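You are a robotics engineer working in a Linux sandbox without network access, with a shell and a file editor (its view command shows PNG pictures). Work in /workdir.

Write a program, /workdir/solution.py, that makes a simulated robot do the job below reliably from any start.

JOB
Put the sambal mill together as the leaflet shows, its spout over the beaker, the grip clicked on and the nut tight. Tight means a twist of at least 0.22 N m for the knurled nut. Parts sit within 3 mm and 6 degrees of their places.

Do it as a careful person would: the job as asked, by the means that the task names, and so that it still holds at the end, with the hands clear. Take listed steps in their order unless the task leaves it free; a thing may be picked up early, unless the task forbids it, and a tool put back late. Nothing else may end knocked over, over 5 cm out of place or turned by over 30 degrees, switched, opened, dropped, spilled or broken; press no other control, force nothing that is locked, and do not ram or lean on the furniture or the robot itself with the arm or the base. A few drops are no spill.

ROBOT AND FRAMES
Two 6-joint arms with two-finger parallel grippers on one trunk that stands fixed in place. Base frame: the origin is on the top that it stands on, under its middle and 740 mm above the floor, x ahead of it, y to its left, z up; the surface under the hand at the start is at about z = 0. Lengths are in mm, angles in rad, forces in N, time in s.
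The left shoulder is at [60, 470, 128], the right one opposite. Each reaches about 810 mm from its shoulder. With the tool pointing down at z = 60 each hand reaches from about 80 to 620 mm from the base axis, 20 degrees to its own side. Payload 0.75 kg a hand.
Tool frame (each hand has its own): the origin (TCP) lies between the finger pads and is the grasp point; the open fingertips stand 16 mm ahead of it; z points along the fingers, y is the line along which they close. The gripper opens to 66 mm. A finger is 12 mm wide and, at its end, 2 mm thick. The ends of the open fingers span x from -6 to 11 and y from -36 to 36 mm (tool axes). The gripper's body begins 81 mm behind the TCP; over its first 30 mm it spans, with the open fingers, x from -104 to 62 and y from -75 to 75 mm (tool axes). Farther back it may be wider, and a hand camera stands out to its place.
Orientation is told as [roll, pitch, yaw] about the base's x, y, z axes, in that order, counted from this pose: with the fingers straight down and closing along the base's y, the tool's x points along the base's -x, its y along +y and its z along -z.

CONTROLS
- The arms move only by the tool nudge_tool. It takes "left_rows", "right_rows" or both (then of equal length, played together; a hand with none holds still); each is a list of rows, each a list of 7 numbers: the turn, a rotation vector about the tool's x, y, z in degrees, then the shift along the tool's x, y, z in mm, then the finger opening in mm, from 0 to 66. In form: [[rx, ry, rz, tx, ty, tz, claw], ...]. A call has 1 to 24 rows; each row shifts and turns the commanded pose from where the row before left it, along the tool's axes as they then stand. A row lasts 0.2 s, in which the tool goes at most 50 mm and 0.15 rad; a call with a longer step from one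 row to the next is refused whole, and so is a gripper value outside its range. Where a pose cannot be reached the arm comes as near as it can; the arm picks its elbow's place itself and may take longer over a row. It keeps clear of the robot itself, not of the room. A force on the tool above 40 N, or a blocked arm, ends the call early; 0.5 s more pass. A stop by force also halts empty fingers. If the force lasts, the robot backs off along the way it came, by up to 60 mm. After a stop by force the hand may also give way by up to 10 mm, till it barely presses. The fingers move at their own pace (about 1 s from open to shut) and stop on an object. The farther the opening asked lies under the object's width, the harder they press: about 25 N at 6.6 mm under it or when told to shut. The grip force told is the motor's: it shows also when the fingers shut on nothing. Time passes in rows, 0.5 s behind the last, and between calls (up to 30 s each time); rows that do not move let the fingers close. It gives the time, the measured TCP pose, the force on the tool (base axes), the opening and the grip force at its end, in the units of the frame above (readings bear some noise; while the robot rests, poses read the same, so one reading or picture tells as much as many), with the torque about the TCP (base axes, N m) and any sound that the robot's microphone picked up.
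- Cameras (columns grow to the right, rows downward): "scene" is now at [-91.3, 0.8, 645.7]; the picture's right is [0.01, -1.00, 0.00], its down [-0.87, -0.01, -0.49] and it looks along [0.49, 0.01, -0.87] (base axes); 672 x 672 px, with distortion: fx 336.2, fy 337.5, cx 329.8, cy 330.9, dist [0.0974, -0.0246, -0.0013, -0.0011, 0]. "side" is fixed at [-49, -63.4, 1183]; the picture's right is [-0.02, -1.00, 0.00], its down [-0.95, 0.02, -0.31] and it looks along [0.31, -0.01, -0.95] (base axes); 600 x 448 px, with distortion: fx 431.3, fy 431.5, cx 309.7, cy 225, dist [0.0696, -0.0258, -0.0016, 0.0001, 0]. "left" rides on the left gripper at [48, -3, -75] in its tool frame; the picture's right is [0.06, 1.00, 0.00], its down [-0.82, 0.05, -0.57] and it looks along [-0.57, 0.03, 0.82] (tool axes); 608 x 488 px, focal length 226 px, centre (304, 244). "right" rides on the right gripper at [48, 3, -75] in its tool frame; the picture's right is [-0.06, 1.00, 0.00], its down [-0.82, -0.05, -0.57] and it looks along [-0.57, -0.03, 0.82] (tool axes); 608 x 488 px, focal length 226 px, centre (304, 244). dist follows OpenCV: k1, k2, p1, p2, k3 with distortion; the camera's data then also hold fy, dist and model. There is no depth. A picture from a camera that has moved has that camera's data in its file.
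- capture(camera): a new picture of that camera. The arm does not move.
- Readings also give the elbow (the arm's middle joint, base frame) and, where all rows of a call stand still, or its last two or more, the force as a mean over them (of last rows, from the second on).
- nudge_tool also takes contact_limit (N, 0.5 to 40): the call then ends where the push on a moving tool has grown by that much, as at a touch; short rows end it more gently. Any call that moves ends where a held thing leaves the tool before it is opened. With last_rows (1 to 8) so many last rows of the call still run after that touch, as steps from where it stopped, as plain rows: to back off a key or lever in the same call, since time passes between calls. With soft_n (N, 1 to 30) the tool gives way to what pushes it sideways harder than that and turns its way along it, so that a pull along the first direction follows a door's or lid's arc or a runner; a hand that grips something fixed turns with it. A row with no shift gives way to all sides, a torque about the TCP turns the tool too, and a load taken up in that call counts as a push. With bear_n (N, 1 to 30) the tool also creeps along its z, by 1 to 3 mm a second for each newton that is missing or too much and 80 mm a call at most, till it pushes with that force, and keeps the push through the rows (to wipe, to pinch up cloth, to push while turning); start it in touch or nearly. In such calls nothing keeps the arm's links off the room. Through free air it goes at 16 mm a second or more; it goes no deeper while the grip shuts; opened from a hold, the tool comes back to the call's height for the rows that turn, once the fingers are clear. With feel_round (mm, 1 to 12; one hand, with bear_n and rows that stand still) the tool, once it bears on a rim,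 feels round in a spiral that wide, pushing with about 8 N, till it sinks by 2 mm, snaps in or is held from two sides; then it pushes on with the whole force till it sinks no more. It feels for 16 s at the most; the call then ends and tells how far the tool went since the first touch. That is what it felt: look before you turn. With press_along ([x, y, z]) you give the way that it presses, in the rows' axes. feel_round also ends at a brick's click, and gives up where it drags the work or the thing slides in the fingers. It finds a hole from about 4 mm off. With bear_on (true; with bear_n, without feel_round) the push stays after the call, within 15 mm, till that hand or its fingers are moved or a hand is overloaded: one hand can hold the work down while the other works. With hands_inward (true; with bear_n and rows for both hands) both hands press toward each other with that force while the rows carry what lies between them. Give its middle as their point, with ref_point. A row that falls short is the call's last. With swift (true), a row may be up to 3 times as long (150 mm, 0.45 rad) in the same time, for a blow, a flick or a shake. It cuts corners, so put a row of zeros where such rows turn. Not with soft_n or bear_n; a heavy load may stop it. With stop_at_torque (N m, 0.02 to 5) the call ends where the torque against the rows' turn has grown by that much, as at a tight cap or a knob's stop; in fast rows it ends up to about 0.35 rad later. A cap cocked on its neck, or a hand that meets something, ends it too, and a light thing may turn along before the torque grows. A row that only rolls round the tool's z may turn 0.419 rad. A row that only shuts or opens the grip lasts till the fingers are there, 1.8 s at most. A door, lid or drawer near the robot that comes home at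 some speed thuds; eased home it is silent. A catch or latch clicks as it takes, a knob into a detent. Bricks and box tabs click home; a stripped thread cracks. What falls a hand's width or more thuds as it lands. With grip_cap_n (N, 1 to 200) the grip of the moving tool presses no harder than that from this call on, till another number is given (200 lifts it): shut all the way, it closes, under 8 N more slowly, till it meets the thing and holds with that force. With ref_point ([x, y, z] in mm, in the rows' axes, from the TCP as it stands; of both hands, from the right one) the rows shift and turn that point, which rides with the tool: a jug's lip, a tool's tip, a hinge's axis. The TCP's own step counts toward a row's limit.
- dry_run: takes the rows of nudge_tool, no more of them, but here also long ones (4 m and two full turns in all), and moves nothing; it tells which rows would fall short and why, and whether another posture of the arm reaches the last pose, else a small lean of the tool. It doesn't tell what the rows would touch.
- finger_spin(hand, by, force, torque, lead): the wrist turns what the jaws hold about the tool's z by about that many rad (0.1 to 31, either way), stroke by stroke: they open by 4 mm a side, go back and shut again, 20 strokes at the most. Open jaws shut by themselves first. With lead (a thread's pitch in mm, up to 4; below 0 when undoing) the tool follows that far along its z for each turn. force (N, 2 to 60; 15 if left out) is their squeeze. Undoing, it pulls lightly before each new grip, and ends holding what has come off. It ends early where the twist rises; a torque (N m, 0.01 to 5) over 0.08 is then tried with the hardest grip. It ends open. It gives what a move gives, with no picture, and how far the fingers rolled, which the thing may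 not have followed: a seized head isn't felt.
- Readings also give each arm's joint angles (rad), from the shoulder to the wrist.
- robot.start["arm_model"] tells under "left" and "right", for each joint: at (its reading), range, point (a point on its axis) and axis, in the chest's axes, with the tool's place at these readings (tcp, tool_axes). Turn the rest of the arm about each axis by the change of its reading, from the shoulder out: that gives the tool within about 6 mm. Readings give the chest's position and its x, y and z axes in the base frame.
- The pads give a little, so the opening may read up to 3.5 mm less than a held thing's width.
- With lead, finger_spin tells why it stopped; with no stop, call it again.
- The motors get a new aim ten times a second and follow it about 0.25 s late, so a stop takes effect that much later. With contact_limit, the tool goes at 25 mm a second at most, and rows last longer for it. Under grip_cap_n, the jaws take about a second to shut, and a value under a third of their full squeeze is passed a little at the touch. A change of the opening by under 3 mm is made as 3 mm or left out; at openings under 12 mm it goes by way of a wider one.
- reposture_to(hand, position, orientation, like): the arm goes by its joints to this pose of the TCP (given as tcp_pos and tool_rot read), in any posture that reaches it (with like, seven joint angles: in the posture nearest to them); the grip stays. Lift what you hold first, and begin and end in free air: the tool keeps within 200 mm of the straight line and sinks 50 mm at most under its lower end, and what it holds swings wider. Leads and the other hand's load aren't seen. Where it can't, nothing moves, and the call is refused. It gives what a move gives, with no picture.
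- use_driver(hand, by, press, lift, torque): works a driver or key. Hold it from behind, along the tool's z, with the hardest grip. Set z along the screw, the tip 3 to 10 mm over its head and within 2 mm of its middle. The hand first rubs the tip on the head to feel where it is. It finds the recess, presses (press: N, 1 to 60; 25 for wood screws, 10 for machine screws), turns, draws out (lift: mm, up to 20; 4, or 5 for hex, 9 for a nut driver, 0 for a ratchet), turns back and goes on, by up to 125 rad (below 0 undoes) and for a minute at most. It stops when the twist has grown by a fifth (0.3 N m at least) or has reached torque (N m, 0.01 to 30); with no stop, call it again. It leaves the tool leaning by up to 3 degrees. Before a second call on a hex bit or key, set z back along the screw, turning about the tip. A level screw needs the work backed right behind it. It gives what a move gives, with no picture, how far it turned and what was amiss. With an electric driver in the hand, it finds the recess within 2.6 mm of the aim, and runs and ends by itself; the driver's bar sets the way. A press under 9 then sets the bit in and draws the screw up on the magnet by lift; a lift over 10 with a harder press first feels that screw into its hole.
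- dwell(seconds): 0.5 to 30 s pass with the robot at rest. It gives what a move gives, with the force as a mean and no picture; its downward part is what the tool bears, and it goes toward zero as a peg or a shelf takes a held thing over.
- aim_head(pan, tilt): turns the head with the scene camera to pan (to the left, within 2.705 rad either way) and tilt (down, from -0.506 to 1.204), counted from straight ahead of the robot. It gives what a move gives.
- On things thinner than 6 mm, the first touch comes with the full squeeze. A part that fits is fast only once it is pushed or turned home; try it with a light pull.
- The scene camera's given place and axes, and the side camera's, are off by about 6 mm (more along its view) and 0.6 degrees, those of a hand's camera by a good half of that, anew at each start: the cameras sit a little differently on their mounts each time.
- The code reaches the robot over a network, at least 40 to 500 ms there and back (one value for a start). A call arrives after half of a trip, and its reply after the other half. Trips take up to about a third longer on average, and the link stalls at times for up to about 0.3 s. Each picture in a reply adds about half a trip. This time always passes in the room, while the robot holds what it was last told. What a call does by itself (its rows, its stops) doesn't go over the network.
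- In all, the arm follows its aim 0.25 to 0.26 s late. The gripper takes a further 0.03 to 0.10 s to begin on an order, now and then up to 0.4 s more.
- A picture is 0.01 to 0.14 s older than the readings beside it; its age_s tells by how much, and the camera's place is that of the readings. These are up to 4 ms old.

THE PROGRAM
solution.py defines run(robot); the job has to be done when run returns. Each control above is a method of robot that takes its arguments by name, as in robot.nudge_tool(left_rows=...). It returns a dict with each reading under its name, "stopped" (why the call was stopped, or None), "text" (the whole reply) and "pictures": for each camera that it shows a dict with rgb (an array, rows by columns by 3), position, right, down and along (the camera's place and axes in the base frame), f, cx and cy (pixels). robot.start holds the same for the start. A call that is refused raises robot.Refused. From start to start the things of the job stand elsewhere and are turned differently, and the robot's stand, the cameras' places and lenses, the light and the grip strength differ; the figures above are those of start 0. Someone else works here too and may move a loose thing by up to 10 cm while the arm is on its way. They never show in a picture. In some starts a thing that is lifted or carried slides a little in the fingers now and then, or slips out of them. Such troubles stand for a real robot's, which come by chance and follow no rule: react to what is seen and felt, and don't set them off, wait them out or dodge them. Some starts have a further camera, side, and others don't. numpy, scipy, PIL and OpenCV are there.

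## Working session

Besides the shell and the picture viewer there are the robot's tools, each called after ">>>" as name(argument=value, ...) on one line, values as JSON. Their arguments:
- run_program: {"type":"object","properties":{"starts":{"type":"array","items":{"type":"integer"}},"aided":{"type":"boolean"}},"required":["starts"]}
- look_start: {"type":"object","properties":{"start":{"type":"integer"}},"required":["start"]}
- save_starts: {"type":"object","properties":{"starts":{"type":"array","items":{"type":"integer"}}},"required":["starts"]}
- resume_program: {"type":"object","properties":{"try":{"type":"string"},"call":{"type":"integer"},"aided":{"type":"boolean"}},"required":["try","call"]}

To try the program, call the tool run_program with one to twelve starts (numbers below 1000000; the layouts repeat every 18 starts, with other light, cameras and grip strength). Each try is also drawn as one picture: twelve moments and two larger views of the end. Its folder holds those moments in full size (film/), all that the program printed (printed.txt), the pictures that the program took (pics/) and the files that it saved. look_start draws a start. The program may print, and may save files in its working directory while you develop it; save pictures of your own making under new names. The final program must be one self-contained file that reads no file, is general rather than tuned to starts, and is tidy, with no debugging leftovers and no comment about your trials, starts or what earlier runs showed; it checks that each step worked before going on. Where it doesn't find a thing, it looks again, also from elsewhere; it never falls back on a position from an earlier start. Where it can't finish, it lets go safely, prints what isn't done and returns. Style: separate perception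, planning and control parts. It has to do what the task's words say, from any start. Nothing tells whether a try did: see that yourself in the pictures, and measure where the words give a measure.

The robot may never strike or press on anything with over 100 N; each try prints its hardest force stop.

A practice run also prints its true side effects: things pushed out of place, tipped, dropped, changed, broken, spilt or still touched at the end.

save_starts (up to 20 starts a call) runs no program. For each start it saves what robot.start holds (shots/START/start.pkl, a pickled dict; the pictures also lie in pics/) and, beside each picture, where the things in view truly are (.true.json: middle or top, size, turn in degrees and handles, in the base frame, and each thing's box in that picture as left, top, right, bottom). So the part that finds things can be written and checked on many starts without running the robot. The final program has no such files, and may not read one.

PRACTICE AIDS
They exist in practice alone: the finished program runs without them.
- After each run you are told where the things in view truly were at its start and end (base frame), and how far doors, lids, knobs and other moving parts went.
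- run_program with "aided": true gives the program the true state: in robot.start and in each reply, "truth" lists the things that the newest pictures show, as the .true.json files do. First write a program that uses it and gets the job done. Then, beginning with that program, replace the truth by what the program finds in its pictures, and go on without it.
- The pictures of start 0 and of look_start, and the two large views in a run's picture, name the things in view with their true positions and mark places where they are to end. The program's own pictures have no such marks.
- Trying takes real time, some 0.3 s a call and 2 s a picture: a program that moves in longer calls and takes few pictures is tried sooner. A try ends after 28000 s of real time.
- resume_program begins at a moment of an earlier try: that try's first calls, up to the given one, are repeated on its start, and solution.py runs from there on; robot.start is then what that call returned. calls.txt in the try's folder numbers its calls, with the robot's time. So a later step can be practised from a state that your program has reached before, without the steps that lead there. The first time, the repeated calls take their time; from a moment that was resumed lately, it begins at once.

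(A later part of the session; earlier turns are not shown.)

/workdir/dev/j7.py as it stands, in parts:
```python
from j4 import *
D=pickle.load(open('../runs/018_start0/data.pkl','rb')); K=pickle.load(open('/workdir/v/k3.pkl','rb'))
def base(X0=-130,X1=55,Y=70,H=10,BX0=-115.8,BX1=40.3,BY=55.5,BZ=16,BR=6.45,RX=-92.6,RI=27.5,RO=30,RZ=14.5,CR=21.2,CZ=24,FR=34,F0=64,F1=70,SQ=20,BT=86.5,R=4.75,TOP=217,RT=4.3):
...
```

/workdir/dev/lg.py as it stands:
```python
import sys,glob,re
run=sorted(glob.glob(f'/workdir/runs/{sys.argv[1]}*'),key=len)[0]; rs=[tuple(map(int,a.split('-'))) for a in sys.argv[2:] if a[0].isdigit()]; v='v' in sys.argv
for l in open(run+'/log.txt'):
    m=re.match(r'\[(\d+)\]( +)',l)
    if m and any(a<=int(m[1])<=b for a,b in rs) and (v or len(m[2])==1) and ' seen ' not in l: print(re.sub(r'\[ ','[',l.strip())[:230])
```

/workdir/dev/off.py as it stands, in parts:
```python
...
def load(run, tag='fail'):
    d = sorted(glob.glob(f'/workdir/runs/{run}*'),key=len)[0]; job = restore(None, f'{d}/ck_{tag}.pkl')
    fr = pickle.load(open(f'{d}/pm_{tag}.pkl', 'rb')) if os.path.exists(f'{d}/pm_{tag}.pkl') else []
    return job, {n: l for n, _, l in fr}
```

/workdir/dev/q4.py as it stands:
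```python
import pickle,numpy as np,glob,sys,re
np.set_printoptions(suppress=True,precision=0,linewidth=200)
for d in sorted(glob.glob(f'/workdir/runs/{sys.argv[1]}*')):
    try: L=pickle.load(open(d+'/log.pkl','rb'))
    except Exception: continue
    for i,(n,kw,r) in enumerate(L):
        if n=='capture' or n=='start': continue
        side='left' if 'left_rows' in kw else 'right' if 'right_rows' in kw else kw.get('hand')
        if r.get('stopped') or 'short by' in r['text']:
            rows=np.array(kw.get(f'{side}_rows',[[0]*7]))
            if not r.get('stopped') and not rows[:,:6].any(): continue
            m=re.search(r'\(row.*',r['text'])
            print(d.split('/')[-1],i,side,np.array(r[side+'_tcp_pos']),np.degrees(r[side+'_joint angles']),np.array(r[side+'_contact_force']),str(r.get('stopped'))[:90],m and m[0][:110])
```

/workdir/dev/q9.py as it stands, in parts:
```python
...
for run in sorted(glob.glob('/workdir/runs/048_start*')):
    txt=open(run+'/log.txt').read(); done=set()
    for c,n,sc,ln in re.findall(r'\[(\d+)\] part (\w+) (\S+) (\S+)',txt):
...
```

```bash
cd /workdir/dev; python lg.py 049_start79 238-300 | cut -c1-220; python - <<'E'
import pickle
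L=pickle.load(open('/workdir/runs/049_start79/log.pkl','rb'))
for i in range(236,298):
    r=L[i][2]; t=[(x['centre'],x.get('tilt')) for x in (r.get('truth') or []) if 'spacer' in x['name']]
    print(i,L[i][0],r.get('left_tcp_pos'),r.get('left_gripper_width'),t)
E
```

```text
[238] left -5.00 [3. -10.7 4.2]
[257] mill 0.69 885.34 tip [0.58 0.56 0.04] [0.04 0.11 0.07]
[257] fitted spacer [0.71 0.75 0.76] 98.44 [-0.75 1.9 11.4 -0.64 -0.59 -0. ] [0.63 0.39 2.51 1.75 1.81 5. ]
[257] PLACED spacer 0.76 [-0.79 1.9 11.4 -0.63 -0.59 0. ]
[260] plan spacer left 1.17 True [-51.84 22.45 91.58 -48.26 49.04 -96.52] [-52.26 22.31 91.23 -47.16 48.37 -99.75] (18, 29.0, 0.0) None
[262] part spacer 0.82 129.70 [2.79 1.14 -1.16 0. 0. 0. ] [0.23 0.39 1.16]
[265] part spacer 0.79 185.94 [-0.07 -1.43 -0.94 0. 0. 0. ] [0.14 0.22 1.01]
[274] at [-0.24 -0.13 -0.28] [0. 0.71 -0.1 ]
[275] width 10.00 33.10
[275] TROUBLE the fingers missed the spacer
[275] CHECKPOINT t275 275
[275] fit:2286 > handle:2258 > take:2112 Trouble('the fingers missed the spacer')
[275] Traceback (most recent call last):
[284] FALL spacer [0. 0.] [-0. -0.]
[286] FALL spacer [0. 0.] [-0. -0.]
[288] FALL spacer [0. 0.] [-0. -0.]
[288] WEIGHED [0. 0. 0. 0. 0. 0.]
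[288] TROUBLE the spacer is not where it seemed to be
[288] CHECKPOINT t288 288
[288] fit:2283 > locate:2007 > sight_fall:1061 > rule_out:1029 Trouble('the spacer is not where it seemed to be')
[288] Traceback (most recent call last):
[295] mill 0.81 1684.00 tip [-0.19 0.12 0.55] [0.17 -0.21 0.04]
[295] fitted spacer [0.87 0.86 0.83] 117.14 [0.76 0.29 0.81 1.25 -0.89 -0.02] [0.3 0.79 2.11 1.75 1.62 5. ]
[295] PLACED spacer 0.87 [0.75 0.3 0.8 1.26 -0.87 0. ]
[295] CHECKPOINT spacer 295
[297] plan runner right 0.56 True [102.61 4.33 126.38 -35.93 55.07 -68.94] [69.98 14.84 90. -21.88 55.24 -129.87] (25, 46, 0.0) None
[300] part runner 0.86 752.24 [-4.52 1.26 0.08 0. 0. 4.64] [0.16 0.13 0.49]
236 nudge_tool [290.6, -11.0, 230.3] 16.5 [([292.0, -19.0, 220.0], 2)]
237 nudge_tool [289.5, -11.1, 226.7] 16.5 [([291.0, -19.0, 217.0], 2)]
238 nudge_tool [289.4, -11.2, 222.9] 16.5 [([291.0, -19.0, 213.0], 2)]
239 nudge_tool [289.4, -11.3, 211.9] 16.5 [([291.0, -19.0, 201.0], 2)]
240 nudge_tool [289.4, -11.4, 201.7] 16.5 [([291.0, -19.0, 191.0], 2)]
241 nudge_tool [289.5, -11.5, 189.0] 16.5 [([291.0, -19.0, 179.0], 2)]
242 nudge_tool [289.9, -11.8, 175.2] 16.5 [([291.0, -19.0, 165.0], 2)]
243 nudge_tool [289.9, -12.0, 161.7] 16.5 [([291.0, -19.0, 151.0], 2)]
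244 nudge_tool [290.0, -11.8, 151.0] 16.5 [([291.0, -19.0, 140.0], 2)]
245 nudge_tool [289.9, -11.9, 141.6] 16.5 [([291.0, -19.0, 131.0], 2)]
246 nudge_tool [290.0, -11.9, 135.3] 16.5 [([291.0, -19.0, 124.0], 2)]
247 nudge_tool [290.0, -12.0, 131.3] 16.5 [([291.0, -19.0, 120.0], 2)]
248 nudge_tool [290.0, -12.1, 128.4] 16.5 [([291.0, -19.0, 117.0], 2)]
249 nudge_tool [290.1, -12.2, 126.2] 16.5 [([291.0, -19.0, 115.0], 2)]
250 nudge_tool [290.0, -12.1, 124.3] 16.5 [([291.0, -19.0, 113.0], 2)]
251 nudge_tool [290.3, -12.3, 123.5] 16.5 [([291.0, -19.0, 112.0], 2)]
252 nudge_tool [290.3, -12.2, 121.7] 16.5 [([291.0, -19.0, 111.0], 2)]
253 nudge_tool [291.3, -5.3, 115.5] 31.9 [([291.0, -19.0, 103.0], 1)]
254 nudge_tool [293.1, -2.5, 246.5] 31.6 [([291.0, -20.0, 92.0], 0)]
255 nudge_tool [293.4, -2.0, 267.6] 31.6 [([291.0, -20.0, 92.0], 0)]
256 nudge_tool [246.2, 8.6, 264.1] 31.6 [([291.0, -20.0, 92.0], 0)]
257 capture None None [([291.0, -20.0, 92.0], 0)]
258 nudge_tool [311.6, 455.5, 322.2] 31.6 [([291.0, -20.0, 92.0], 0)]
259 nudge_tool [279.0, 481.5, 325.5] 31.6 [([291.0, -20.0, 92.0], 0)]
260 capture None None [([291.0, -20.0, 92.0], 0)]
261 nudge_tool [304.9, 29.5, 203.5] 28.6 [([291.0, -20.0, 92.0], 0)]
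262 capture None None [([291.0, -20.0, 92.0], 0)]
263 nudge_tool [294.8, -5.0, 155.9] 28.6 [([291.0, -20.0, 92.0], 0)]
264 nudge_tool [294.8, -3.0, 141.9] 28.6 [([291.0, -20.0, 92.0], 0)]
265 capture None None [([291.0, -20.0, 92.0], 0)]
266 nudge_tool [297.2, -5.5, 139.9] 28.6 [([291.0, -20.0, 92.0], 0)]
267 nudge_tool [295.3, -6.0, 133.5] 28.6 [([291.0, -20.0, 92.0], 0)]
268 nudge_tool [295.6, -6.3, 127.1] 28.6 [([291.0, -20.0, 92.0], 0)]
269 nudge_tool [293.6, -7.1, 121.3] 28.6 [([291.0, -20.0, 92.0], 0)]
270 nudge_tool [293.0, -6.5, 119.1] 28.6 [([291.0, -20.0, 92.0], 0)]
271 nudge_tool [294.0, -6.2, 116.1] 28.6 [([291.0, -20.0, 92.0], 0)]
272 nudge_tool [294.0, -6.5, 113.3] 28.6 [([291.0, -20.0, 92.0], 0)]
273 nudge_tool [294.0, -6.6, 113.0] 28.6 [([291.0, -20.0, 92.0], 0)]
274 nudge_tool [294.0, -6.5, 112.7] 28.6 [([291.0, -20.0, 92.0], 0)]
275 nudge_tool [292.9, -6.6, 113.0] 10.0 [([291.0, -20.0, 92.0], 0)]
276 nudge_tool [292.8, -6.6, 113.0] 24.0 [([291.0, -20.0, 92.0], 0)]
277 nudge_tool [295.1, -5.3, 244.3] 24.0 [([291.0, -20.0, 92.0], 0)]
278 nudge_tool [295.4, -4.9, 261.2] 24.0 [([291.0, -20.0, 92.0], 0)]
279 nudge_tool [295.6, -4.9, 261.7] 24.0 [([291.0, -20.0, 92.0], 0)]
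280 nudge_tool [278.6, 481.1, 322.0] 24.0 [([291.0, -20.0, 92.0], 0)]
281 capture None None [([291.0, -20.0, 92.0], 0)]
282 nudge_tool [278.9, 481.0, 322.5] 24.0 [([291.0, -20.0, 92.0], 0)]
283 nudge_tool [279.0, 481.1, 322.6] 24.0 [([291.0, -20.0, 92.0], 0)]
284 capture None None [([291.0, -20.0, 92.0], 0)]
285 nudge_tool [279.1, 481.1, 322.7] 24.0 [([291.0, -20.0, 92.0], 0)]
286 capture None None [([291.0, -20.0, 92.0], 0)]
287 nudge_tool [279.2, 481.1, 322.8] 24.0 [([291.0, -20.0, 92.0], 0)]
288 capture None None [([291.0, -20.0, 92.0], 0)]
289 nudge_tool [279.7, 480.6, 323.1] 37.8 [([291.0, -20.0, 92.0], 0)]
290 nudge_tool [279.7, 480.7, 323.0] 37.8 [([291.0, -20.0, 92.0], 0)]
291 nudge_tool [279.7, 480.7, 323.0] 37.8 [([291.0, -20.0, 92.0], 0)]
292 nudge_tool [279.7, 480.7, 322.9] 37.8 [([291.0, -20.0, 92.0], 0)]
293 capture None None [([291.0, -20.0, 92.0], 0)]
294 nudge_tool [279.7, 480.8, 322.8] 37.8 [([291.0, -20.0, 92.0], 0)]
295 capture None None [([291.0, -20.0, 92.0], 0)]
296 nudge_tool [279.7, 480.9, 322.8] 37.8 [([291.0, -20.0, 92.0], 0)]
297 capture None None [([291.0, -20.0, 92.0], 0)]
```

```bash
cd /workdir/dev; python lg.py 049_start82 345-385 | cut -c1-220; cat src/e_world.py
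```

```text
[347] left 24.63 [7.2 -13.6 17.4]
[348] left 21.33 [4.5 -9.7 12.5]
[350] left 19.58 [2.1 -7.1 16.4]
[351] TEXT stopped in row 22 (left hand): the held thing left the tool; the commanded pose is now the measured one | stopped in row 22 (left hand): the held thing left the tool; the commanded pose is now the measured one
[351] TROUBLE the runner has slipped out of the fingers
[351] CHECKPOINT t351 351
[351] fit:2286 > handle:2259 > put:2220 > seat:2198 > work_down:2167 > wiggle:1823 > send:1702 Trouble('the runner has slipped out of the fingers')
[351] Traceback (most recent call last):
[361] FALL runner [0.14 0.19] [-90.24 -41.01]
[363] FALL runner [0.28 0.25] [-15.06 -18.89]
[365] FALL runner [0.16 0.27] [-118.72 -12.02]
[365] WEIGHED [-317.52 -101.75 -233.49 -133.5 -251.05 -169.82]
[365] TROUBLE the runner is not where it seemed to be
[365] CHECKPOINT t365 365
[365] fit:2283 > locate:2007 > sight_fall:1061 > rule_out:1029 Trouble('the runner is not where it seemed to be')
[365] Traceback (most recent call last):
[372] FALL runner [0.25 0.14] [-27.94 -40.98]
[374] FALL runner [0.3 0.32] [0.89 8.63]
[376] FALL runner [0.26 0.32] [-21.94 10.51]
[376] WEIGHED [-99.25 -120.91 -88.15 -50.97 -107.91 -14.74]
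[376] TROUBLE the runner is not where it seemed to be
[376] CHECKPOINT t376 376
[376] fit:2283 > locate:2007 > sight_fall:1061 > rule_out:1029 Trouble('the runner is not where it seemed to be')
[376] Traceback (most recent call last):
[382] mill 0.66 1590.50 tip [0.07 0.45 0.01] [-0.43 -0.21 -0.14]
[382] turn runner 0.67 625.30 -49.95
[382] fitted runner [0.66 0.66 0.66] 631.02 [0.88 -0.88 0.45 -0.25 0.07 -1.48] [0.18 0.29 0.8 0.28 0.21 2.11]
[382] PLACED runner 0.66 [0.9 -0.87 0.44 -0.26 0.08 -1.48]
[382] CHECKPOINT runner 382
[384] plan hopper left 1.11 True [-37.39 31.1 83.79 25.86 43.83 127.18] [-56.36 10.96 93.12 28.13 61. 113.84] (3, 20, 0.3) None
# ======================================================================================================
# Perception: what is where
# ======================================================================================================

class World:
    """What is known of the things: loose parts in the robot's frame, fitted ones in the frame of the mill's base.
    Parts that have gone astray may have fallen over."""

    def __init__(self):
        self.calibration = Calibration(standing(0, 0))
        self.furniture, self.clutter = list(ROBOT_BODY), np.zeros((0, 3))
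        self.fitted, self.loose, self.merits, self.missed, self.astray = {}, {}, {}, [], set()

    @property
    def base(self):
        return self.calibration.base

    def standing_fast(self, *but):
        """(shape, pose) of the furniture and of the mill as far as it is built."""
        return self.furniture + [(SHAPES[name], self.base @ pose) for name, pose in self.fitted.items()
                                 if name not in but]

    def lying_loose(self, *but):
        return [(SHAPES[name], pose) for name, pose in self.loose.items() if name not in but]

    def things(self, *but):
        return self.standing_fast(*but) + self.lying_loose(*but)

    def mill(self, **weights):
        """The mill as one shape. Fitted parts have some play, so their edges count little unless asked for."""
        weights = {'base': 1.0, 'spindle': 2.0, **weights}
        return Group([(SHAPES[name], pose, weights.get(name, 0.3)) for name, pose in self.fitted.items()])

    def find_mill(self, view):
        """Finds the bare base and the leaflet in a picture of the whole table; tells whether the base is there."""
        fit = find_base(view)
        if fit is not None:
            self.calibration = Calibration(fit.pose)
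            self.fitted = {'base': np.eye(4), 'spindle': np.eye(4)}
            leaflet = find_leaflet(view, fit.pose)
            self.furniture = ROBOT_BODY + ([] if leaflet is None else [(SHAPES['leaflet'], leaflet)])
        return fit is not None

    def sight_mill(self, view, pose, doubt, reach, others=(), **weights):
        """Fits the mill within reach of a pose: first its body, then with the spindle, which is thin enough to be
        mistaken by its own width."""
        others, body = [*ROBOT_BODY[:2], *self.lying_loose(), *others], self.mill(**{**weights, 'spindle': 0.0})
        far = reach > 20
        fit = seek_shape(view, body, spun(pose, (-5, 0, 5) if far else (0,)), doubt, reach, others, 6 if far else 2)
        fit = fit_shape(view, body, fit.pose, doubt, others, (1.3, 1.0, 0.9), pose)
        fit = probe_shape(view, self.mill(**weights), fit.pose, 9 * fit.covariance, doubt, others, pose)
        say('mill', fit.score, fit.length, 'tip', carry(fit.pose, UP * SPINDLE_TOP) - carry(pose, UP * SPINDLE_TOP), step_between(pose, fit.pose)[3:])
        show(view, 'mill', fit.pose, others, self.fitted)
        return fit if fit.score > 0.4 and fit.length > 120 else None

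    def survey(self, view, names, from_afar):
        """Brings the places of the named parts up to date from a picture. From afar, a part is not believed to be
        where a close look has failed to find it."""
        search, found = Search(view, self.standing_fast() + self.lying_loose(*names)), []
        for name in names:
            if name in self.loose:
                if name in self.astray or search.shown(name, self.loose[name]) < 0.6:
                    continue
                found.append(search.recheck(name, self.loose[name]))
                if found[-1][0] > max(0.75 * self.merits.get(name, 0.0), 0.35):
                    continue
            found += search.sightings(name, FALLS.get(name, ()) if name in self.astray else ())
        found = [(merit, name, pose) for merit, name, pose in found if not (from_afar and self.ruled_out(name, pose))]
        for name, (merit, pose) in share_out(found).items():
            say('  seen', name, merit, pose[:3, 3], level=2)
            self.loose[name], self.merits[name] = settled(name, pose, view.eye), merit

    def seek_on_plate(self, view, name):
        """Looks for a lost part on the base's plate, where it may be perched on the ring or on a bolt."""
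        spots = [self.base @ frame((x, y, PLATE_TOP)) for x in (-105, -50, 5) for y in (-45, 0, 45)]
        fits = [seek_resting(view, name, spot @ at_rest(name, fall), 28, self.things(name), PERCHED_DOUBT)
                for spot in spots for fall in (None, *FALLS.get(name, ()))]
        fits = [fit for fit in fits if fit.score > 0.45 and not self.ruled_out(name, fit.pose)]
        say('PLATE', [(round(fit.score, 2), round(fit.evidence)) for fit in fits])
        if fits:
            self.loose[name] = max(fits, key=lambda fit: fit.evidence).pose

    def ruled_out(self, name, pose):
        middle = middle_of(name, pose)[:2]
        return any(name == other and np.linalg.norm(middle - spot) < 15 for other, spot in self.missed)

    def rule_out(self, name):
        """Notes for later searches that a part is not at the place where it seemed to be."""
        self.missed.append((name, middle_of(name, self.loose.pop(name))[:2]))
        raise Trouble(f'the {name} is not where it seemed to be')

    def tell_from_twin(self, name, view, fit):
        """Makes sure that a fit in a close picture has found the part and not its twin."""
        if name in TWINS and not fall_of(name, fit.pose):
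            twin = TWINS[name]
            rival = seek_resting(view, twin, standing(*fit.pose[:2, 3]), 15, self.things(name, twin), CLOSE_DOUBT)
            say('twin', name, fit.evidence, rival.evidence)
            if rival.evidence > fit.evidence:
                self.loose[twin], self.merits[twin] = standing(*rival.pose[:2, 3], 0, yaw_of(rival.pose)), 0.0
                self.rule_out(name)

    def sight_fall(self, views, name):
        """Tells from close pictures which way up a part lies that had gone astray; it takes no more of them than
        it needs."""
        x, y, _ = middle_of(name, self.loose[name])
        perched = SHAPES['base'].holds(carry(inverse(self.base), (x, y, PLATE_TOP / 2)))
        spot, doubt = standing(x, y, PLATE_TOP * perched), PERCHED_DOUBT if perched else CLOSE_DOUBT
        others, seen, guesses = self.things(name), [], []
        for view in views:
            fits = [seek_resting(view, name, spot @ at_rest(name, fall), 28, others, doubt)
                    for fall in (None, *FALLS.get(name, ()))]
            say('FALL', name, [fit.score for fit in fits], [fit.evidence for fit in fits])
            for fit in fits: show(view, name, fit.pose, others)  # DEV
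            seen.append(view)
            guesses += [fit.pose for fit in fits]
            if fits[0].score > 0.7 and fits[0].evidence >= 1.3 * max([fit.evidence for fit in fits[1:]], default=0):
                break
        weighed = [[seek_shape(view, SHAPES[name], [guess], doubt, 8, others, 2) for view in seen] for guess in guesses]
        say('WEIGHED', [sum(fit.evidence for fit in fits) for fits in weighed])
        fits = max(weighed, key=lambda fits: sum(fit.evidence for fit in fits), default=[])
        if sum(fit.score - 0.42 for fit in fits) <= 0:
            self.rule_out(name)
        self.tell_from_twin(name, *max(zip(seen, fits), key=lambda sight: sight[1].evidence))
        pose = fits[0].pose
        level = aligning(pose[:3, :3] @ at_rest(name, fall_of(name, pose))[2, :3], UP)
        self.loose[name] = pose if perched else frame(pose[:3, 3], level @ pose[:3, :3])

    def sight_loose(self, view, name, reach):
        """Fits a loose part within reach of its known place and notes the fit."""
        start, others, doubt = self.loose[name], self.things(name), CLOSE_DOUBT
        fit = seek_resting(view, name, start, reach, others, doubt) if reach > 10 else \
            seek_shape(view, SHAPES[name], [start], doubt, reach, others, keep=2)
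        fit = probe_shape(view, SHAPES[name], fit.pose, np.diag(np.square((1, 1, 1, 0.2, 0.2, 4))), doubt, others,
                          tries=100, keep=2)
        spin = rotvec(fit.pose[:3, :3] @ start[:3, :3].T)[2]
        period = symmetry(name, start)
        pose = frame(fit.pose[:3, 3], turn('z', wrap(spin, period) if period else 0) @ start[:3, :3])
        pose = settled(name, pose, view.eye)
        say('part', name, fit.score, fit.length, step_between(start, pose), np.sqrt(np.diag(fit.covariance))[:3])
        show(view, name, fit.pose, others)
        if fit.score < 0.34:
            del self.loose[name]
            raise Trouble(f'the {name} is not where it was')
        self.loose[name] = pose
        if reach > 10:
            self.tell_from_twin(name, view, fit)

    def sight_turn(self, view, name, base, span, others=()):
        """Notes how a fitted part is turned about the spindle, within that span of how it was."""
        others = [(SHAPES[other], base @ pose) for other, pose in self.fitted.items() if other != name] + list(others)
        shape, place, doubt = SHAPES[name], self.fitted[name], (0.7, 0.7, 1.2, 0.7, 0.7, 3)
        centred = fit_shape(view, shape, base @ place, doubt, others, (1.5, 1.2, 0.9)).pose
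        starts = spun(centred, np.arange(-span, span, 2.5))
        starts.sort(key=lambda start: -Trace(view, shape, start, others).score(start, 1.0))
        fit = max((fit_shape(view, shape, start, doubt, others, (1.5, 1.2, 0.9, 0.9)) for start in starts[:4]),
                  key=lambda entry: entry.evidence)
        yaw = yaw_of(inverse(base) @ fit.pose)
        say('turn', name, fit.score, fit.length, wrap(yaw - yaw_of(place)))
        show(view, name, fit.pose, others)
        if fit.score > 0.5 and fit.length > 150:
            self.fitted[name] = standing(*place[:3, 3], yaw)

    def sight_fitted(self, view, name, base, place):
        """Fits a part near its place on the mill, or stuck above it; the fit's pose is in the base's frame."""
        others = [(SHAPES[other], base @ pose) for other, pose in self.fitted.items() if other != name]
        scatter, doubt = np.diag(np.square((1, 1, 2, 1, 1, 4))), (1.2, 1.2, 3, 2, 2, 5)
        fits = [probe_shape(view, SHAPES[name], shifted(base @ place, UP * lift), scatter, doubt, others,
                            tries=80, keep=2) for lift in (0, 6, 12)]
        fit = max(fits, key=lambda entry: entry.score + 0.04 * (entry is fits[0]))
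        say('fitted', name, [entry.score for entry in fits], fit.length, step_between(base @ place, fit.pose), np.sqrt(np.diag(fit.covariance)))
        show(view, name, fit.pose, others)
        fit.pose = inverse(base) @ (without_spin(fit.pose, base @ place) if name in ROUND else fit.pose)
        return fit
```

```bash
cd /workdir/dev; grep -H "TROUBLE.*slipped" ../runs/0{3[5-9],4[0-9]}_*/log.txt | sed 's/..\/runs\///; s/\/log.txt//' | cut -c1-120; ls -d ../runs/0{3[5-9],4[0-9]}_* | wc -l; for r in 035 036 037 038 039 040 044 047 048; do python q4.py $r 2>/dev/null | grep "left the tool" | cut -c1-110; done
```

```text
035_start6:[298] TROUBLE the runner has slipped out of the fingers
037_start7:[326] TROUBLE the hopper has slipped out of the fingers
037_start8:[46] TROUBLE the beaker has slipped out of the fingers
037_start8:[459] TROUBLE the hopper has slipped out of the fingers
042_start1:[391] TROUBLE the crank has slipped out of the fingers
042_start12:[500] TROUBLE the nut has slipped out of the fingers
042_start14:[391] TROUBLE the crank has slipped out of the fingers
042_start14:[843] TROUBLE the grip has slipped out of the fingers
042_start15:[42] TROUBLE the beaker has slipped out of the fingers
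042_start8:[265] TROUBLE the runner has slipped out of the fingers
042_start9:[140] TROUBLE the stone has slipped out of the fingers
044_start17:[321] TROUBLE the runner has slipped out of the fingers
047_start43:[805] TROUBLE the grip has slipped out of the fingers
047_start50:[487] TROUBLE the nut has slipped out of the fingers
047_start50:[974] TROUBLE the grip has slipped out of the fingers
047_start57:[334] TROUBLE the runner has slipped out of the fingers
048_start60:[315] TROUBLE the runner has slipped out of the fingers
048_start62:[296] TROUBLE the runner has slipped out of the fingers
048_start69:[376] TROUBLE the crank has slipped out of the fingers
049_start74:[199] TROUBLE the stone has slipped out of the fingers
049_start74:[353] TROUBLE the runner has slipped out of the fingers
049_start78:[323] TROUBLE the hopper has slipped out of the fingers
049_start80:[334] TROUBLE the hopper has slipped out of the fingers
049_start81:[375] TROUBLE the crank has slipped out of the fingers
049_start82:[351] TROUBLE the runner has slipped out of the fingers
99
035_start1 829 right [321. -28. 227.] [ 64.  23.   0.  61. -12.  84.  37.] [4. 9. 4.] stopped in row 4 (right 
035_start1 838 right [312.  -9. 225.] [63. 21.  0. 63. -5. 78. 12.] [5. 8. 4.] stopped in row 1 (right hand): 
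035_start1 847 right [312. -10. 226.] [63. 21.  0. 63. -6. 78. 12.] [4. 8. 4.] stopped in row 1 (right hand): 
035_start1 856 right [318. -16. 227.] [64. 22.  0. 62. -9. 80. 27.] [3. 8. 3.] stopped in row 4 (right hand): 
035_start6 298 right [318.  18. 169.] [ 55.  19.   0.  84.  28.  48. 129.] [-0. -0. -0.] stopped in row 6 (rig
037_start10 804 left [388.  61. 231.] [ 45.  24.   0.  59.  17.  83. -45.] [ 6. -6.  5.] stopped in row 4 (lef
037_start12 696 left [266.  31. 219.] [66. 25.  0. 56. -3. 97. 70.] [ 0. -2.  0.] stopped in row 4 (left hand)
037_start12 711 left [256.  46. 214.] [ 67.  24.   0.  60.  -3.  98. 115.] [-4.  8. -4.] stopped in row 1 (lef
037_start12 718 left [262.  40. 216.] [66. 24.  0. 58. -4. 98. 99.] [-0.  2. -2.] stopped in row 4 (left hand)
037_start12 739 left [266.  29. 217.] [66. 25.  0. 57. -3. 96. 70.] [-1.  5. -2.] stopped in row 4 (left hand)
037_start12 747 left [218.  13. 218.] [71. 25.  0. 57. -1. 96. 93.] [ 2. -7.  4.] stopped in row 4 (left hand)
037_start12 755 left [266.  31. 218.] [66. 25.  0. 57. -3. 96. 70.] [ 0. -2.  1.] stopped in row 4 (left hand)
037_start12 778 left [262.   8. 219.] [67. 26.  0. 55. -3. 92. 26.] [ 2. -5.  3.] stopped in row 1 (left hand)
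037_start12 789 left [260.   7. 221.] [68. 26.  0. 55. -3. 92. 21.] [ 3. -4.  3.] stopped in row 2 (left hand)
037_start12 796 left [218.  12. 217.] [71. 25.  0. 57. -1. 96. 93.] [ 3. -8.  4.] stopped in row 4 (left hand)
037_start12 804 left [265.  31. 218.] [66. 25.  0. 58. -3. 95. 70.] [ 1. -2.  2.] stopped in row 4 (left hand)
037_start12 834 left [266.  30. 217.] [67. 25.  0. 57. -4. 96. 70.] [-3.  6. -4.] stopped in row 4 (left hand)
037_start12 845 left [258.   5. 220.] [68. 27.  0. 54. -3. 93. 12.] [ 1. -3.  2.] stopped in row 4 (left hand)
037_start12 856 left [255.   1. 219.] [68. 26.  0. 55. -2. 92.  3.] [ 1. -2.  1.] stopped in row 4 (left hand)
037_start12 901 left [254.   1. 220.] [69. 26.  0. 55. -3. 92.  3.] [ 1. -2. -0.] stopped in row 4 (left hand)
037_start12 927 left [218.  12. 217.] [71. 25.  0. 57. -1. 96. 93.] [ 3. -8.  3.] stopped in row 4 (left hand)
037_start12 968 left [266.  31. 218.] [66. 25.  0. 57. -3. 96. 64.] [ 1. -2.  2.] stopped in row 2 (left hand)
037_start14 708 left [320.  89. 215.] [57. 20.  0. 65. -3. 94. 72.] [ 4. -6.  3.] stopped in row 4 (left hand)
037_start14 716 left [307. 104. 214.] [ 57.  19.   0.  68.  -3.  97. 118.] [ 6. -7.  5.] stopped in row 4 (lef
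037_start14 725 left [320.  88. 215.] [57. 20.  0. 65. -4. 94. 72.] [ 4. -7.  4.] stopped in row 4 (left hand)
037_start16 693 left [269.  45. 217.] [64. 25.  0. 58. -1. 98. 80.] [ 3. -9.  4.] stopped in row 4 (left hand)
037_start16 700 left [226.  20. 218.] [ 69.  25.   0.  56.   2.  98. 123.] [ 0. -3.  2.] stopped in row 4 (lef
037_start16 718 left [269.  44. 217.] [64. 25.  0. 57. -1. 99. 78.] [ 5. -7.  5.] stopped in row 4 (left hand)
037_start16 725 left [267.  48. 215.] [ 64.  25.   0.  58.  -1.  99. 100.] [ 4. -8.  5.] stopped in row 4 (lef
037_start16 733 left [269.  44. 217.] [64. 25.  0. 57. -1. 99. 78.] [ 4. -8.  4.] stopped in row 4 (left hand)
037_start7 326 right [ 266. -273.  109.] [ 69.  -7.   0. 130. -41.  68. -66.] [0. 0. 1.] stopped in row 8 (rig
037_start8 46 left [296. -12.  79.] [  70.   27.    0.   85.  -23.   50. -128.] [-0.  2. -1.] stopped in row 2
037_start8 459 right [ 416. -244.   98.] [ 48.  13.   0. 106. -40.  62. -80.] [-2. -3. -0.] stopped in row 7 (
044_start17 321 right [388. -49. 166.] [ 43.  18.   0.  85.  34.  53. 120.] [2. 4. 3.] stopped in row 5 (right
047_start43 805 right [ 244. -129.   66.] [  48.    1.    0.  139.   92.   28. -125.] [-1.  2.  2.] stopped in
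047_start50 487 right [336. -52.  88.] [44. 22.  0. 95. 42. 52. 94.] [-2. -0.  0.] stopped in row 3 (right han
047_start50 974 left [166. 236.  83.] [  48.    4.    0.  121.   23.   81. -144.] [ 0. -1.  0.] stopped in row
047_start57 334 left [370.  97. 136.] [ 40.  12.   0. 100.  37.  48. 110.] [ 1. -0.  0.] stopped in row 2 (lef
048_start60 315 right [327.   4. 147.] [ 53.  18.   0.  89.  30.  44. 126.] [0. 1. 0.] stopped in row 5 (right
048_start62 296 right [363. -35. 186.] [  64.   17.    0.   82.  -28.   58. -122.] [1. 2. 2.] stopped in row 4
048_start69 376 right [ 105. -157.   74.] [ 69.  20.   0. 102.  21.  92.  30.] [1. 2. 1.] stopped in row 8 (ri
```

```bash
cd /workdir/dev; cat src/k_arm.py; cat t_tip.py; cat t_drop.py
```

```text
# ======================================================================================================
# Control: one arm
# ======================================================================================================

FRICTION = np.array([0.4, 0.5, 0.5, 0.45, 0.25, 0.45])  # degrees by which each joint trails its command
STIFFNESS = np.array([43.0, 265.0, 227.0, 10.0, 37.0, 10.4])  # N m per rad


class Load(NamedTuple):
    """A part in the fingers, its pose in the hand's frame and the hold with which it was taken."""
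    name: str
    pose: np.ndarray
    hold: Hold


def in_rows(start, end):
    """Poses up to end, so close together that a row can take each step."""
    step = step_between(start, end)
    count = int(max(np.linalg.norm(step[:3]) / 49, np.linalg.norm(step[3:]) / 8.4)) + 1
    return [stepped(start, step * row / count) for row in range(1, count)] + [end]


class Arm:
    """One arm with its gripper and camera. Poses are true ones, save for reading and command."""

    def __init__(self, robot, side, world):
        self.robot, self.side, self.world = robot, side, world
        self._note(robot.start)
        self.command, self.claw = self.reading, 66.0
        self.sag = np.array([0.0, 0.14, -0.45, 0.0, 0.15, 0.0])
        self.told_mount = inverse(self.reading) @ View(robot.start['pictures'][side]).pose
        self.mounts = [(0.5, self.told_mount), fit_mount(robot.start['pictures'][side], self.told_mount, self.width)]
        self.view, self.load = None, None
        self.free_push, self.lost, self.unsure, self.clicked = 3.5, 0.0, False, False

    def _note(self, reply):
        self.reply = reply
        axes = Rotation.from_euler('xyz', self.read('tool_rot')).as_matrix() @ TOOL_DOWN
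        self.reading = frame(self.read('tcp_pos'), axes)

    def read(self, name):
        return self.reply[f'{self.side}_{name}']

    @property
    def width(self):
        return self.read('gripper_width')

    @property
    def mount(self):
        """The camera's pose on the hand, by the best fit of the fingers in its pictures."""
        return max(self.mounts, key=lambda entry: entry[0])[1]

    @property
    def offsets(self):
        return self.world.calibration.offsets(self.side)

    @property
    def joints(self):
        return joints_for(self.side, self.reading) + self.offsets

    @property
    def pose(self):
        return tool_pose(self.side, self.joints)

    def carried(self):
        """(shape, pose) of what the hand holds."""
        return [(SHAPES[self.load.name], self.pose @ self.load.pose)] if self.load else []

    def as_read(self, pose):
        return tool_pose(self.side, joints_for(self.side, pose) - self.offsets)

    def send(self, commands):
        """Runs a row for each commanded pose; tells whether they all ran."""
        commands = [pose for a, b in zip([self.command] + commands, commands) for pose in in_rows(a, b)]
        for first in range(0, len(commands), 24):
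            poses = [self.command] + commands[first:first + 24]
            steps = [inverse(a) @ b for a, b in zip(poses, poses[1:])]
            rows = [[round(float(value), 5) for value in (*rotvec(step[:3, :3]), *step[:3, 3], self.claw)]
                    for step in steps]
            self._note(self.robot.nudge_tool(**{f'{self.side}_rows': rows}))
            short = 'short by' in self.reply['text']
            ran = not (self.reply['stopped'] or (short and np.any(np.array(rows)[:, :6])))
            self.command = poses[-1] if ran else self.reading
            self.unsure |= short
            self.clicked |= bool(re.search('heard:.*(click|snap)', self.reply['text']))
            if self.load and self.width < max(self.load.hold.width - 6, 0.8):
                name, self.load = self.load.name, None
                raise Trouble(f'the {name} has slipped out of the fingers')
            if not ran:
                return False
        return True

    def go(self, *route, step=45.0):
        """Goes by these joint angles, makes up for the joints' friction and learns how they sag."""
        if self.unsure:
            self.anchor()
        change = route[-1] - (route[-2] if len(route) > 1 else self.joints)
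        aims = [joints - self.offsets + self.sag for joints in route]
        last = aims[-1] + FRICTION * np.sign(change) * (np.abs(change) > 0.15)
        stops = [joints_for(self.side, self.command)] + aims[:-1] + [last]
        line = [aim for a, b in zip(stops, stops[1:]) for aim in joint_line(self.side, a, b, step, min(7.5, step / 3))]
        if not self.send([tool_pose(self.side, aim) for aim in line + [last, aims[-1]]]):
            raise Trouble(f'the {self.side} arm was held up')
        miss, self.lost = route[-1] - self.joints, 0.0
        self.sag += 0.6 * np.clip(miss, -1, 1)
        self.unsure |= np.abs(miss).max() > 3 and not self.load
        say('  miss', miss, self.sag, level=2)

    def anchor(self):
        """Commands the present pose outright: after a row has fallen short, the command is not known exactly.
        Close to the robot's body this is refused, and is put off."""
        pose = tool_pose(self.side, joints_for(self.side, self.reading) + self.sag)
        angles = Rotation.from_matrix(pose[:3, :3] @ TOOL_DOWN).as_euler('xyz')
        with suppress(self.robot.Refused):
            self._note(self.robot.reposture_to(hand=self.side, position=pose[:3, 3].tolist(),
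                                               orientation=angles.tolist(), like=self.read('joint angles')))
            self.command, self.unsure = pose, False

    def sweep(self, poses, push=0.0):
        """Runs through closely spaced poses, making up for the joints' friction and pushing down with that many
        newtons; tells whether it got to the end."""
        way = np.array([joints_for(self.side, pose) for pose in poses])
        aims = way - self.offsets + self.sag + FRICTION * np.tanh(np.gradient(way, axis=0) / 0.2)
        return self.send([tool_pose(self.side, aim) for aim in aims + self.bend(FINGERTIPS, push)])

    def reach(self, pose, step=15.0):
        """A short move to a pose, repeated while the hand is still turned amiss."""
        for _ in range(3):
            self.go(joints_for(self.side, pose), step=step)
            if np.linalg.norm(step_between(self.pose, pose)[3:]) < 0.6:
                break

    def glide(self, shift, step=8.0, rest=1):
        """Shifts the command without turning it."""
        shift = self.as_read(shifted(self.pose, shift))[:3, 3] - self.reading[:3, 3]
        count = int(np.ceil(np.linalg.norm(shift) / step)) or 1
        return self.send([shifted(self.command, shift * min(row / count, 1)) for row in range(1, count + rest + 1)])

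    def descend(self, point, target, steer=True, push=3.5, stride=8.0):
        """Lowers a point of the hand to the target, steering it on the way while the joints are in motion.
        It stops where it pushes by that many newtons; gives the height that is left."""
        reach = (target - SHOULDERS[self.side]) * (1, 1, 0)
        out, across = unit(reach), np.cross(UP, unit(reach))
        miss = target - carry(self.pose, point)
        while miss[2] < -0.7 and not self.held_up(push):
            height = -miss[2]
            step = np.clip(height / 3 + self.lost / 3, 2.0 if steer else 3.5, stride)
            shift = -UP * step
            if steer:
                way = np.sign(miss @ across)
                lag = (joints_for(self.side, self.command) - joints_for(self.side, self.reading))[0]
                slack = np.radians(np.clip(0.15 - way * lag, 0.0, 0.5)) * np.linalg.norm(reach)
                shift += out * np.clip(0.9 * miss @ out, -0.45 * step, 0.45 * step)
                shift += across * (0.6 * miss @ across + way * slack) * (abs(miss @ across) > 0.4)
            ran = self.glide(shift, 4.0)
            miss, force = target - carry(self.pose, point), self.read('contact_force')[2]
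            say('  down', miss, step, self.read('contact_force'), level=2)
            if height + miss[2] > 0.7 * step:
                self.free_push, self.lost = np.clip(force, 2.0, 5.0), 0.0
            else:
                self.lost += step - height - miss[2]
            if not ran:
                break
        return max(-miss[2], 0.0)

    def bend(self, point, force):
        """By how much each joint must be commanded beyond its angle for a point of the hand to push down so hard."""
        joints = self.joints
        heights = [carry(tool_pose(self.side, joints + step), point)[2] for step in np.eye(6) * 0.01]
        levers = np.degrees((np.array(heights) - carry(self.pose, point)[2]) / 0.01) / 1000
        return -np.degrees(force * levers / STIFFNESS)

    def press(self, point, force):
        """Adds that many newtons to the downward push of a point of the hand."""
        start = joints_for(self.side, self.command)
        aims = joint_line(self.side, start, start + self.bend(point, force), 5.0, 2.0)
        return self.send([tool_pose(self.side, aim) for aim in aims])

    def held_up(self, push):
        return self.lost > 12 + 1.7 * push or (self.lost > 3 and self.read('contact_force')[2] > self.free_push + push)

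    def ease_off(self):
        """Takes back the push with which a descent has ended."""
        if self.lost > 1:
            self.glide(UP * self.lost)
        self.lost = 0.0

    def rise(self, height, step=12.0):
        """Lifts the hand straight up by about that much, or as far as the arm reaches."""
        top, self.lost = self.pose[2, 3] + height, 0.0
        for _ in range(4):
            lift = top - self.pose[2, 3]
            while lift > 4 and joint_room(joints_for(self.side, shifted(self.pose, UP * lift))) < -8:
                lift -= 4
            if lift <= 4:
                break
            self.glide(UP * lift, step)

    def wiggle(self, point, radius, twist):
        """Circles a point of the hand ever wider and twists the hand about it, keeping the push."""
        start, height = self.command, self.pose[2, 3]
        pivot = carry(start, point)
        commands = []
        for row in range(1, 24):
            swell = min(1.0, 0.5 + row / 32)
            shift = turn('z', row * 52) @ (radius * swell, 0, 0)
            axes = turn('z', twist * swell * np.sin(row * 0.62))
            commands.append(frame(pivot + shift, axes) @ shifted(start, -pivot))
        self.send(commands + [start])
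        self.lost = max(self.lost - height + self.pose[2, 3], 0.0)

    def grip(self, opening):
        self.claw = opening
        self.send([self.command] * 3)

    def would_show(self, points, hand):
        """The share of the points that the camera would have well in sight with the hand at that pose."""
        view = copy(self.view)
        view.pose = hand @ self.mount
        mask_fingers(view, hand, self.claw)
        return view.shows(view.project(points), 20).mean()

    def look(self):
        """A picture of the hand's camera, placed truly and with the fingers masked."""
        picture = self.robot.capture(camera=self.side)['pictures'][self.side]
        view = View(picture)
        self.reading = view.pose @ inverse(self.told_mount)
        if len(self.mounts) < 6:
            self.mounts.append(fit_mount(picture, self.told_mount, self.width))
        view.pose = self.pose @ self.mount
        mask_fingers(view, self.pose, self.width)
        self.view = view
        return view
RESUME, STEPS = None, []
KEYS={'stone':'bed stone','runner':'runner','grip':'crank grip','crank':'crank arm'}
def run(robot):
    robot = Rec(robot); STATE['quiet'] = 1
    job = Job(robot); job.persist(job.get_bearings); w = job.world; out = []
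    rng = np.random.default_rng(int(abs(robot.start['left_tcp_pos'][0]) * 100))
    def truth(name):
        for n, _, r in robot.log[::-1]:
            t = [x for x in r.get('truth') or [] if KEYS.get(name, name) in x['name']]
            if t: return t[0]
    def tip(name):
        job.locate(name)
        move = job.approach(name); arm = job.arms[move.side]
        job.take(arm, name, move.hold); ob = job.obstacles()
        fall = FALLS[name][rng.integers(2) if name == 'crank' else 1]
        spots = [p[0][:2, 3] for p in islice(free_places(name, np.eye(4), ob, arm.pose[:2, 3], 25, (0,)), 150)]
        low = cKDTree(ob.points[ob.points[:, 2] < 120, :2]); spots = sorted(spots, key=lambda s: -min(low.query(s)[0], 110))[:40]
        for k in range(6000):
            tilt = fall.tilt + (rng.uniform(0, 12) * np.sign(fall.tilt) if name == 'crank' else rng.uniform(-62, -35))
            pose = standing(*spots[rng.integers(len(spots))], rng.uniform(2, 8 + k / 50), rng.uniform(0, 360)) @ tipped(name, fall.axis, tilt) @ standing(0, 0, 0, rng.uniform(0, 360) * (name != 'crank'))
            hand = pose @ inverse(arm.load.pose)
            if abs(hand[2, 1]) < (0.95 if name == 'crank' else 0.3) and joint_room(joints_for(arm.side, hand)) > 8 and is_free(arm.side, hand, 66, ob, 12): break
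        else: raise Trouble('no tipping pose')
        job.travel(arm, hand); arm.load = None; arm.grip(66.0); arm.glide(-40 * arm.pose[:3, 2]); job.lift_clear(arm); job.head_view()
    def right(name):
        for _ in range(5):
            job.locate(name); f = fall_of(name, w.loose[name]); t = truth(name)
            out[-1] += f" {t['tilt']}/{f.tilt if f else 0}"; say('SEEN', name, t, f, middle_of(name, w.loose[name]))
            if not f: return
            move = job.approach(name); arm = job.arms[move.side]
            job.take(arm, name, move.hold); job.set_down(arm, move.goal)
        raise Trouble('still tipped')
    for name in ['crank', 'nut', 'hopper', 'crank', 'nut', 'hopper']:
        out.append(f"{name}@{STATE['calls']}:"); w.fitted['runner'] = frame(UP * 97)
        if name != 'crank': del w.fitted['runner']
        for phase in (tip, right):
            for attempt in range(1 if phase is tip else 4):
                try:
                    job.recover(); phase(name); break
                except (Trouble, robot.Refused) as e:
                    out[-1] += f" [{STATE['calls']} {str(e)[4:40]}]"; post_mortem(job, f"t{STATE['calls']}", False)
            if 'runner' in w.fitted and phase is right: del w.fitted['runner']
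        w.astray.discard(name); job.tried.clear(); robot.save()
    print('\n'.join(out))
RESUME, STEPS = None, []
KEYS={'stone':'bed stone','runner':'runner','grip':'crank grip','crank':'crank arm'}
class Dropped(Exception): pass
def run(robot):
    robot = Rec(robot); STATE['quiet'] = 1
    job = Job(robot); job.persist(job.get_bearings); w = job.world; out = []
    rng = np.random.default_rng(int(abs(robot.start['left_tcp_pos'][0]) * 100))
    def truth(r, name): return [x for x in r.get('truth') or [] if KEYS.get(name, name) in x['name']]
    for name in ['spring', 'spacer', 'runner', 'crank', 'beaker', 'nut', 'hopper', 'stone', 'pan']:
        try:
            job.locate(name)
            if name == 'crank': w.fitted['runner'] = frame(UP * 97)
            move = job.approach(name); arm = job.arms[move.side]
            job.take(arm, name, move.hold); w.fitted.pop('runner', None)
            seat = SEATS[name]; goal = shifted(move.goal, UP * (seat.entry + APPROACH + 6 - move.goal[2, 3])) if move.final else shifted(move.goal, UP * 70)
            k = int(rng.integers(0, 7)); real = robot._r.nudge_tool
            class P:
                Refused = robot.Refused
                def nudge_tool(s, **kw):
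                    rows = kw[arm.side + '_rows']
                    for r in rows[k:]: r[6] = min(66, arm.width + 12)
                    return robot.nudge_tool(**kw)
                def __getattr__(s, n): return getattr(robot, n)
            arm.robot = P()
            try: job.travel(arm, goal @ inverse(arm.load.pose))
            finally: arm.robot = robot
            arm.load = None; arm.grip(66.0); job.lift_clear(arm)
            v = job.head_view(); t = truth(robot.log[-1][2], name)
            out.append(f"{name}:k{k}:" + (f"z{t[0]['centre'][2]:.0f},t{t[0]['tilt']}" if t else '?'))
            if t and t[0]['tilt'] > 15:
                c = np.array(t[0]['centre'])
                for a in job.arms.values():
                    for d in (170, 300):
                        if job.hand_view(a, c, d): say('TIPPIC', name, STATE['pic'], t[0]); show(a.view, name, frame(c))
                job.head_view(); show(v, name, frame(c))
        except (Trouble, robot.Refused) as e:
            out.append(f'{name}:{e}'); w.fitted.pop('runner', None)
            try: job.recover()
            except Exception: pass
        robot.save()
    print(' '.join(out))
```

```bash
cd /workdir/dev; cat off.py; cat q8.py; cat sh.py | head -40
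```

```text
"""offline: job, frames = load('031')"""
exec(open('/workdir/dev/tools.py').read())
exec(open('/workdir/dev/dbg.py').read())
def say(*a, level=1): print(*a) if level < 2 else None
def show(*a, **k): pass
def load(run, tag='fail'):
    d = sorted(glob.glob(f'/workdir/runs/{run}*'),key=len)[0]; job = restore(None, f'{d}/ck_{tag}.pkl')
    fr = pickle.load(open(f'{d}/pm_{tag}.pkl', 'rb')) if os.path.exists(f'{d}/pm_{tag}.pkl') else []
    return job, {n: l for n, _, l in fr}
from tools import *
import collections,re
G=collections.defaultdict(list); B=[]
for run in sorted(glob.glob('/workdir/runs/04[478]_start*')):
    txt=open(run+'/log.txt').read()
    for c,n,sc,ln in re.findall(r'\[(\d+)\] part (\w+) (\S+) (\S+)',txt):
        f=sorted(glob.glob(run+f'/fits/{int(c):04d}_*_{n}.pkl'))[-1]; d=pickle.load(open(f,'rb')); T=true_poses(d['truth'] or [])
        e=np.linalg.norm((middle_of(n,T[n])-middle_of(n,d['pose']))[:2]) if n in T else 99
        (G[n].append((float(sc),float(ln),run[14:]+':'+c)) if e<14 else B.append((n,float(sc),float(ln),round(e),run[14:]+':'+c)))
for n,g in G.items(): g.sort(); print(n,len(g),'median',g[len(g)//2][0],[(a,c) for a,b,c in g[:4]],'minlen',min(b for a,b,c in g))
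for b in sorted(B,key=lambda b:-b[1])[:40]: print(b)
from tools import *
def draw(f,size=330,pad=25,full=False,bare=False,tip=0):
    d=pickle.load(open(f,'rb')); pic=d['pic']; v=loadv(pic); v.pose=d['cam']; v.blocked=np.unpackbits(d['blocked']).reshape(v.blocked.shape)>0
    it=[(SHAPES[d['name']],d['pose'])] if d['name']!='mill' else [(SHAPES[n],d['pose']@p) for n,p in d['fitted'].items()]; box=(60,0,548,488) if full else None
    if tip and d['name']=='mill': c=v.project(carry(d['pose'],UP*SPINDLE_TOP)).astype(int); box=(*(c-tip),*(c+tip))
    if bare:
        p=v.project(carry(d['pose'],it[0][0].cloud)); box=box or (*np.maximum(p.min(0)-pad,0).astype(int),*np.minimum(p.max(0)+pad,v.size).astype(int)); it=[]
    return overlay(v,it,others=[(SHAPES[n],p) for n,p in d['others']],size=size,pad=pad,box=box,text=os.path.basename(f)[:-4])
if __name__=='__main__':
    run=sorted(glob.glob(f'/workdir/runs/{sys.argv[1]}*'),key=len)[0]; a=sys.argv[2:]; o={k:eval(v) for k,v in (x.split('=') for x in a if '=' in x)}; a=[x for x in a if '=' not in x]; cols=o.pop('cols',4)
    fs=sorted(glob.glob(run+'/fits/*.pkl')); sel=[]
    for x in a:
        if '-' in x: lo,hi=map(int,x.split('-')); sel+=[f for f in fs if lo<=int(os.path.basename(f)[:4])<=hi]
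        else: n,_,k=x.partition('_'); sel+=[f for f in fs if os.path.basename(f).startswith(f'{int(n):04d}_{k}')]
    if 'only' in o: k=o.pop('only'); sel=[f for f in sel if k in f]
    tile([draw(f,**o) for f in sel],'/workdir/v/a.png',cols)
```

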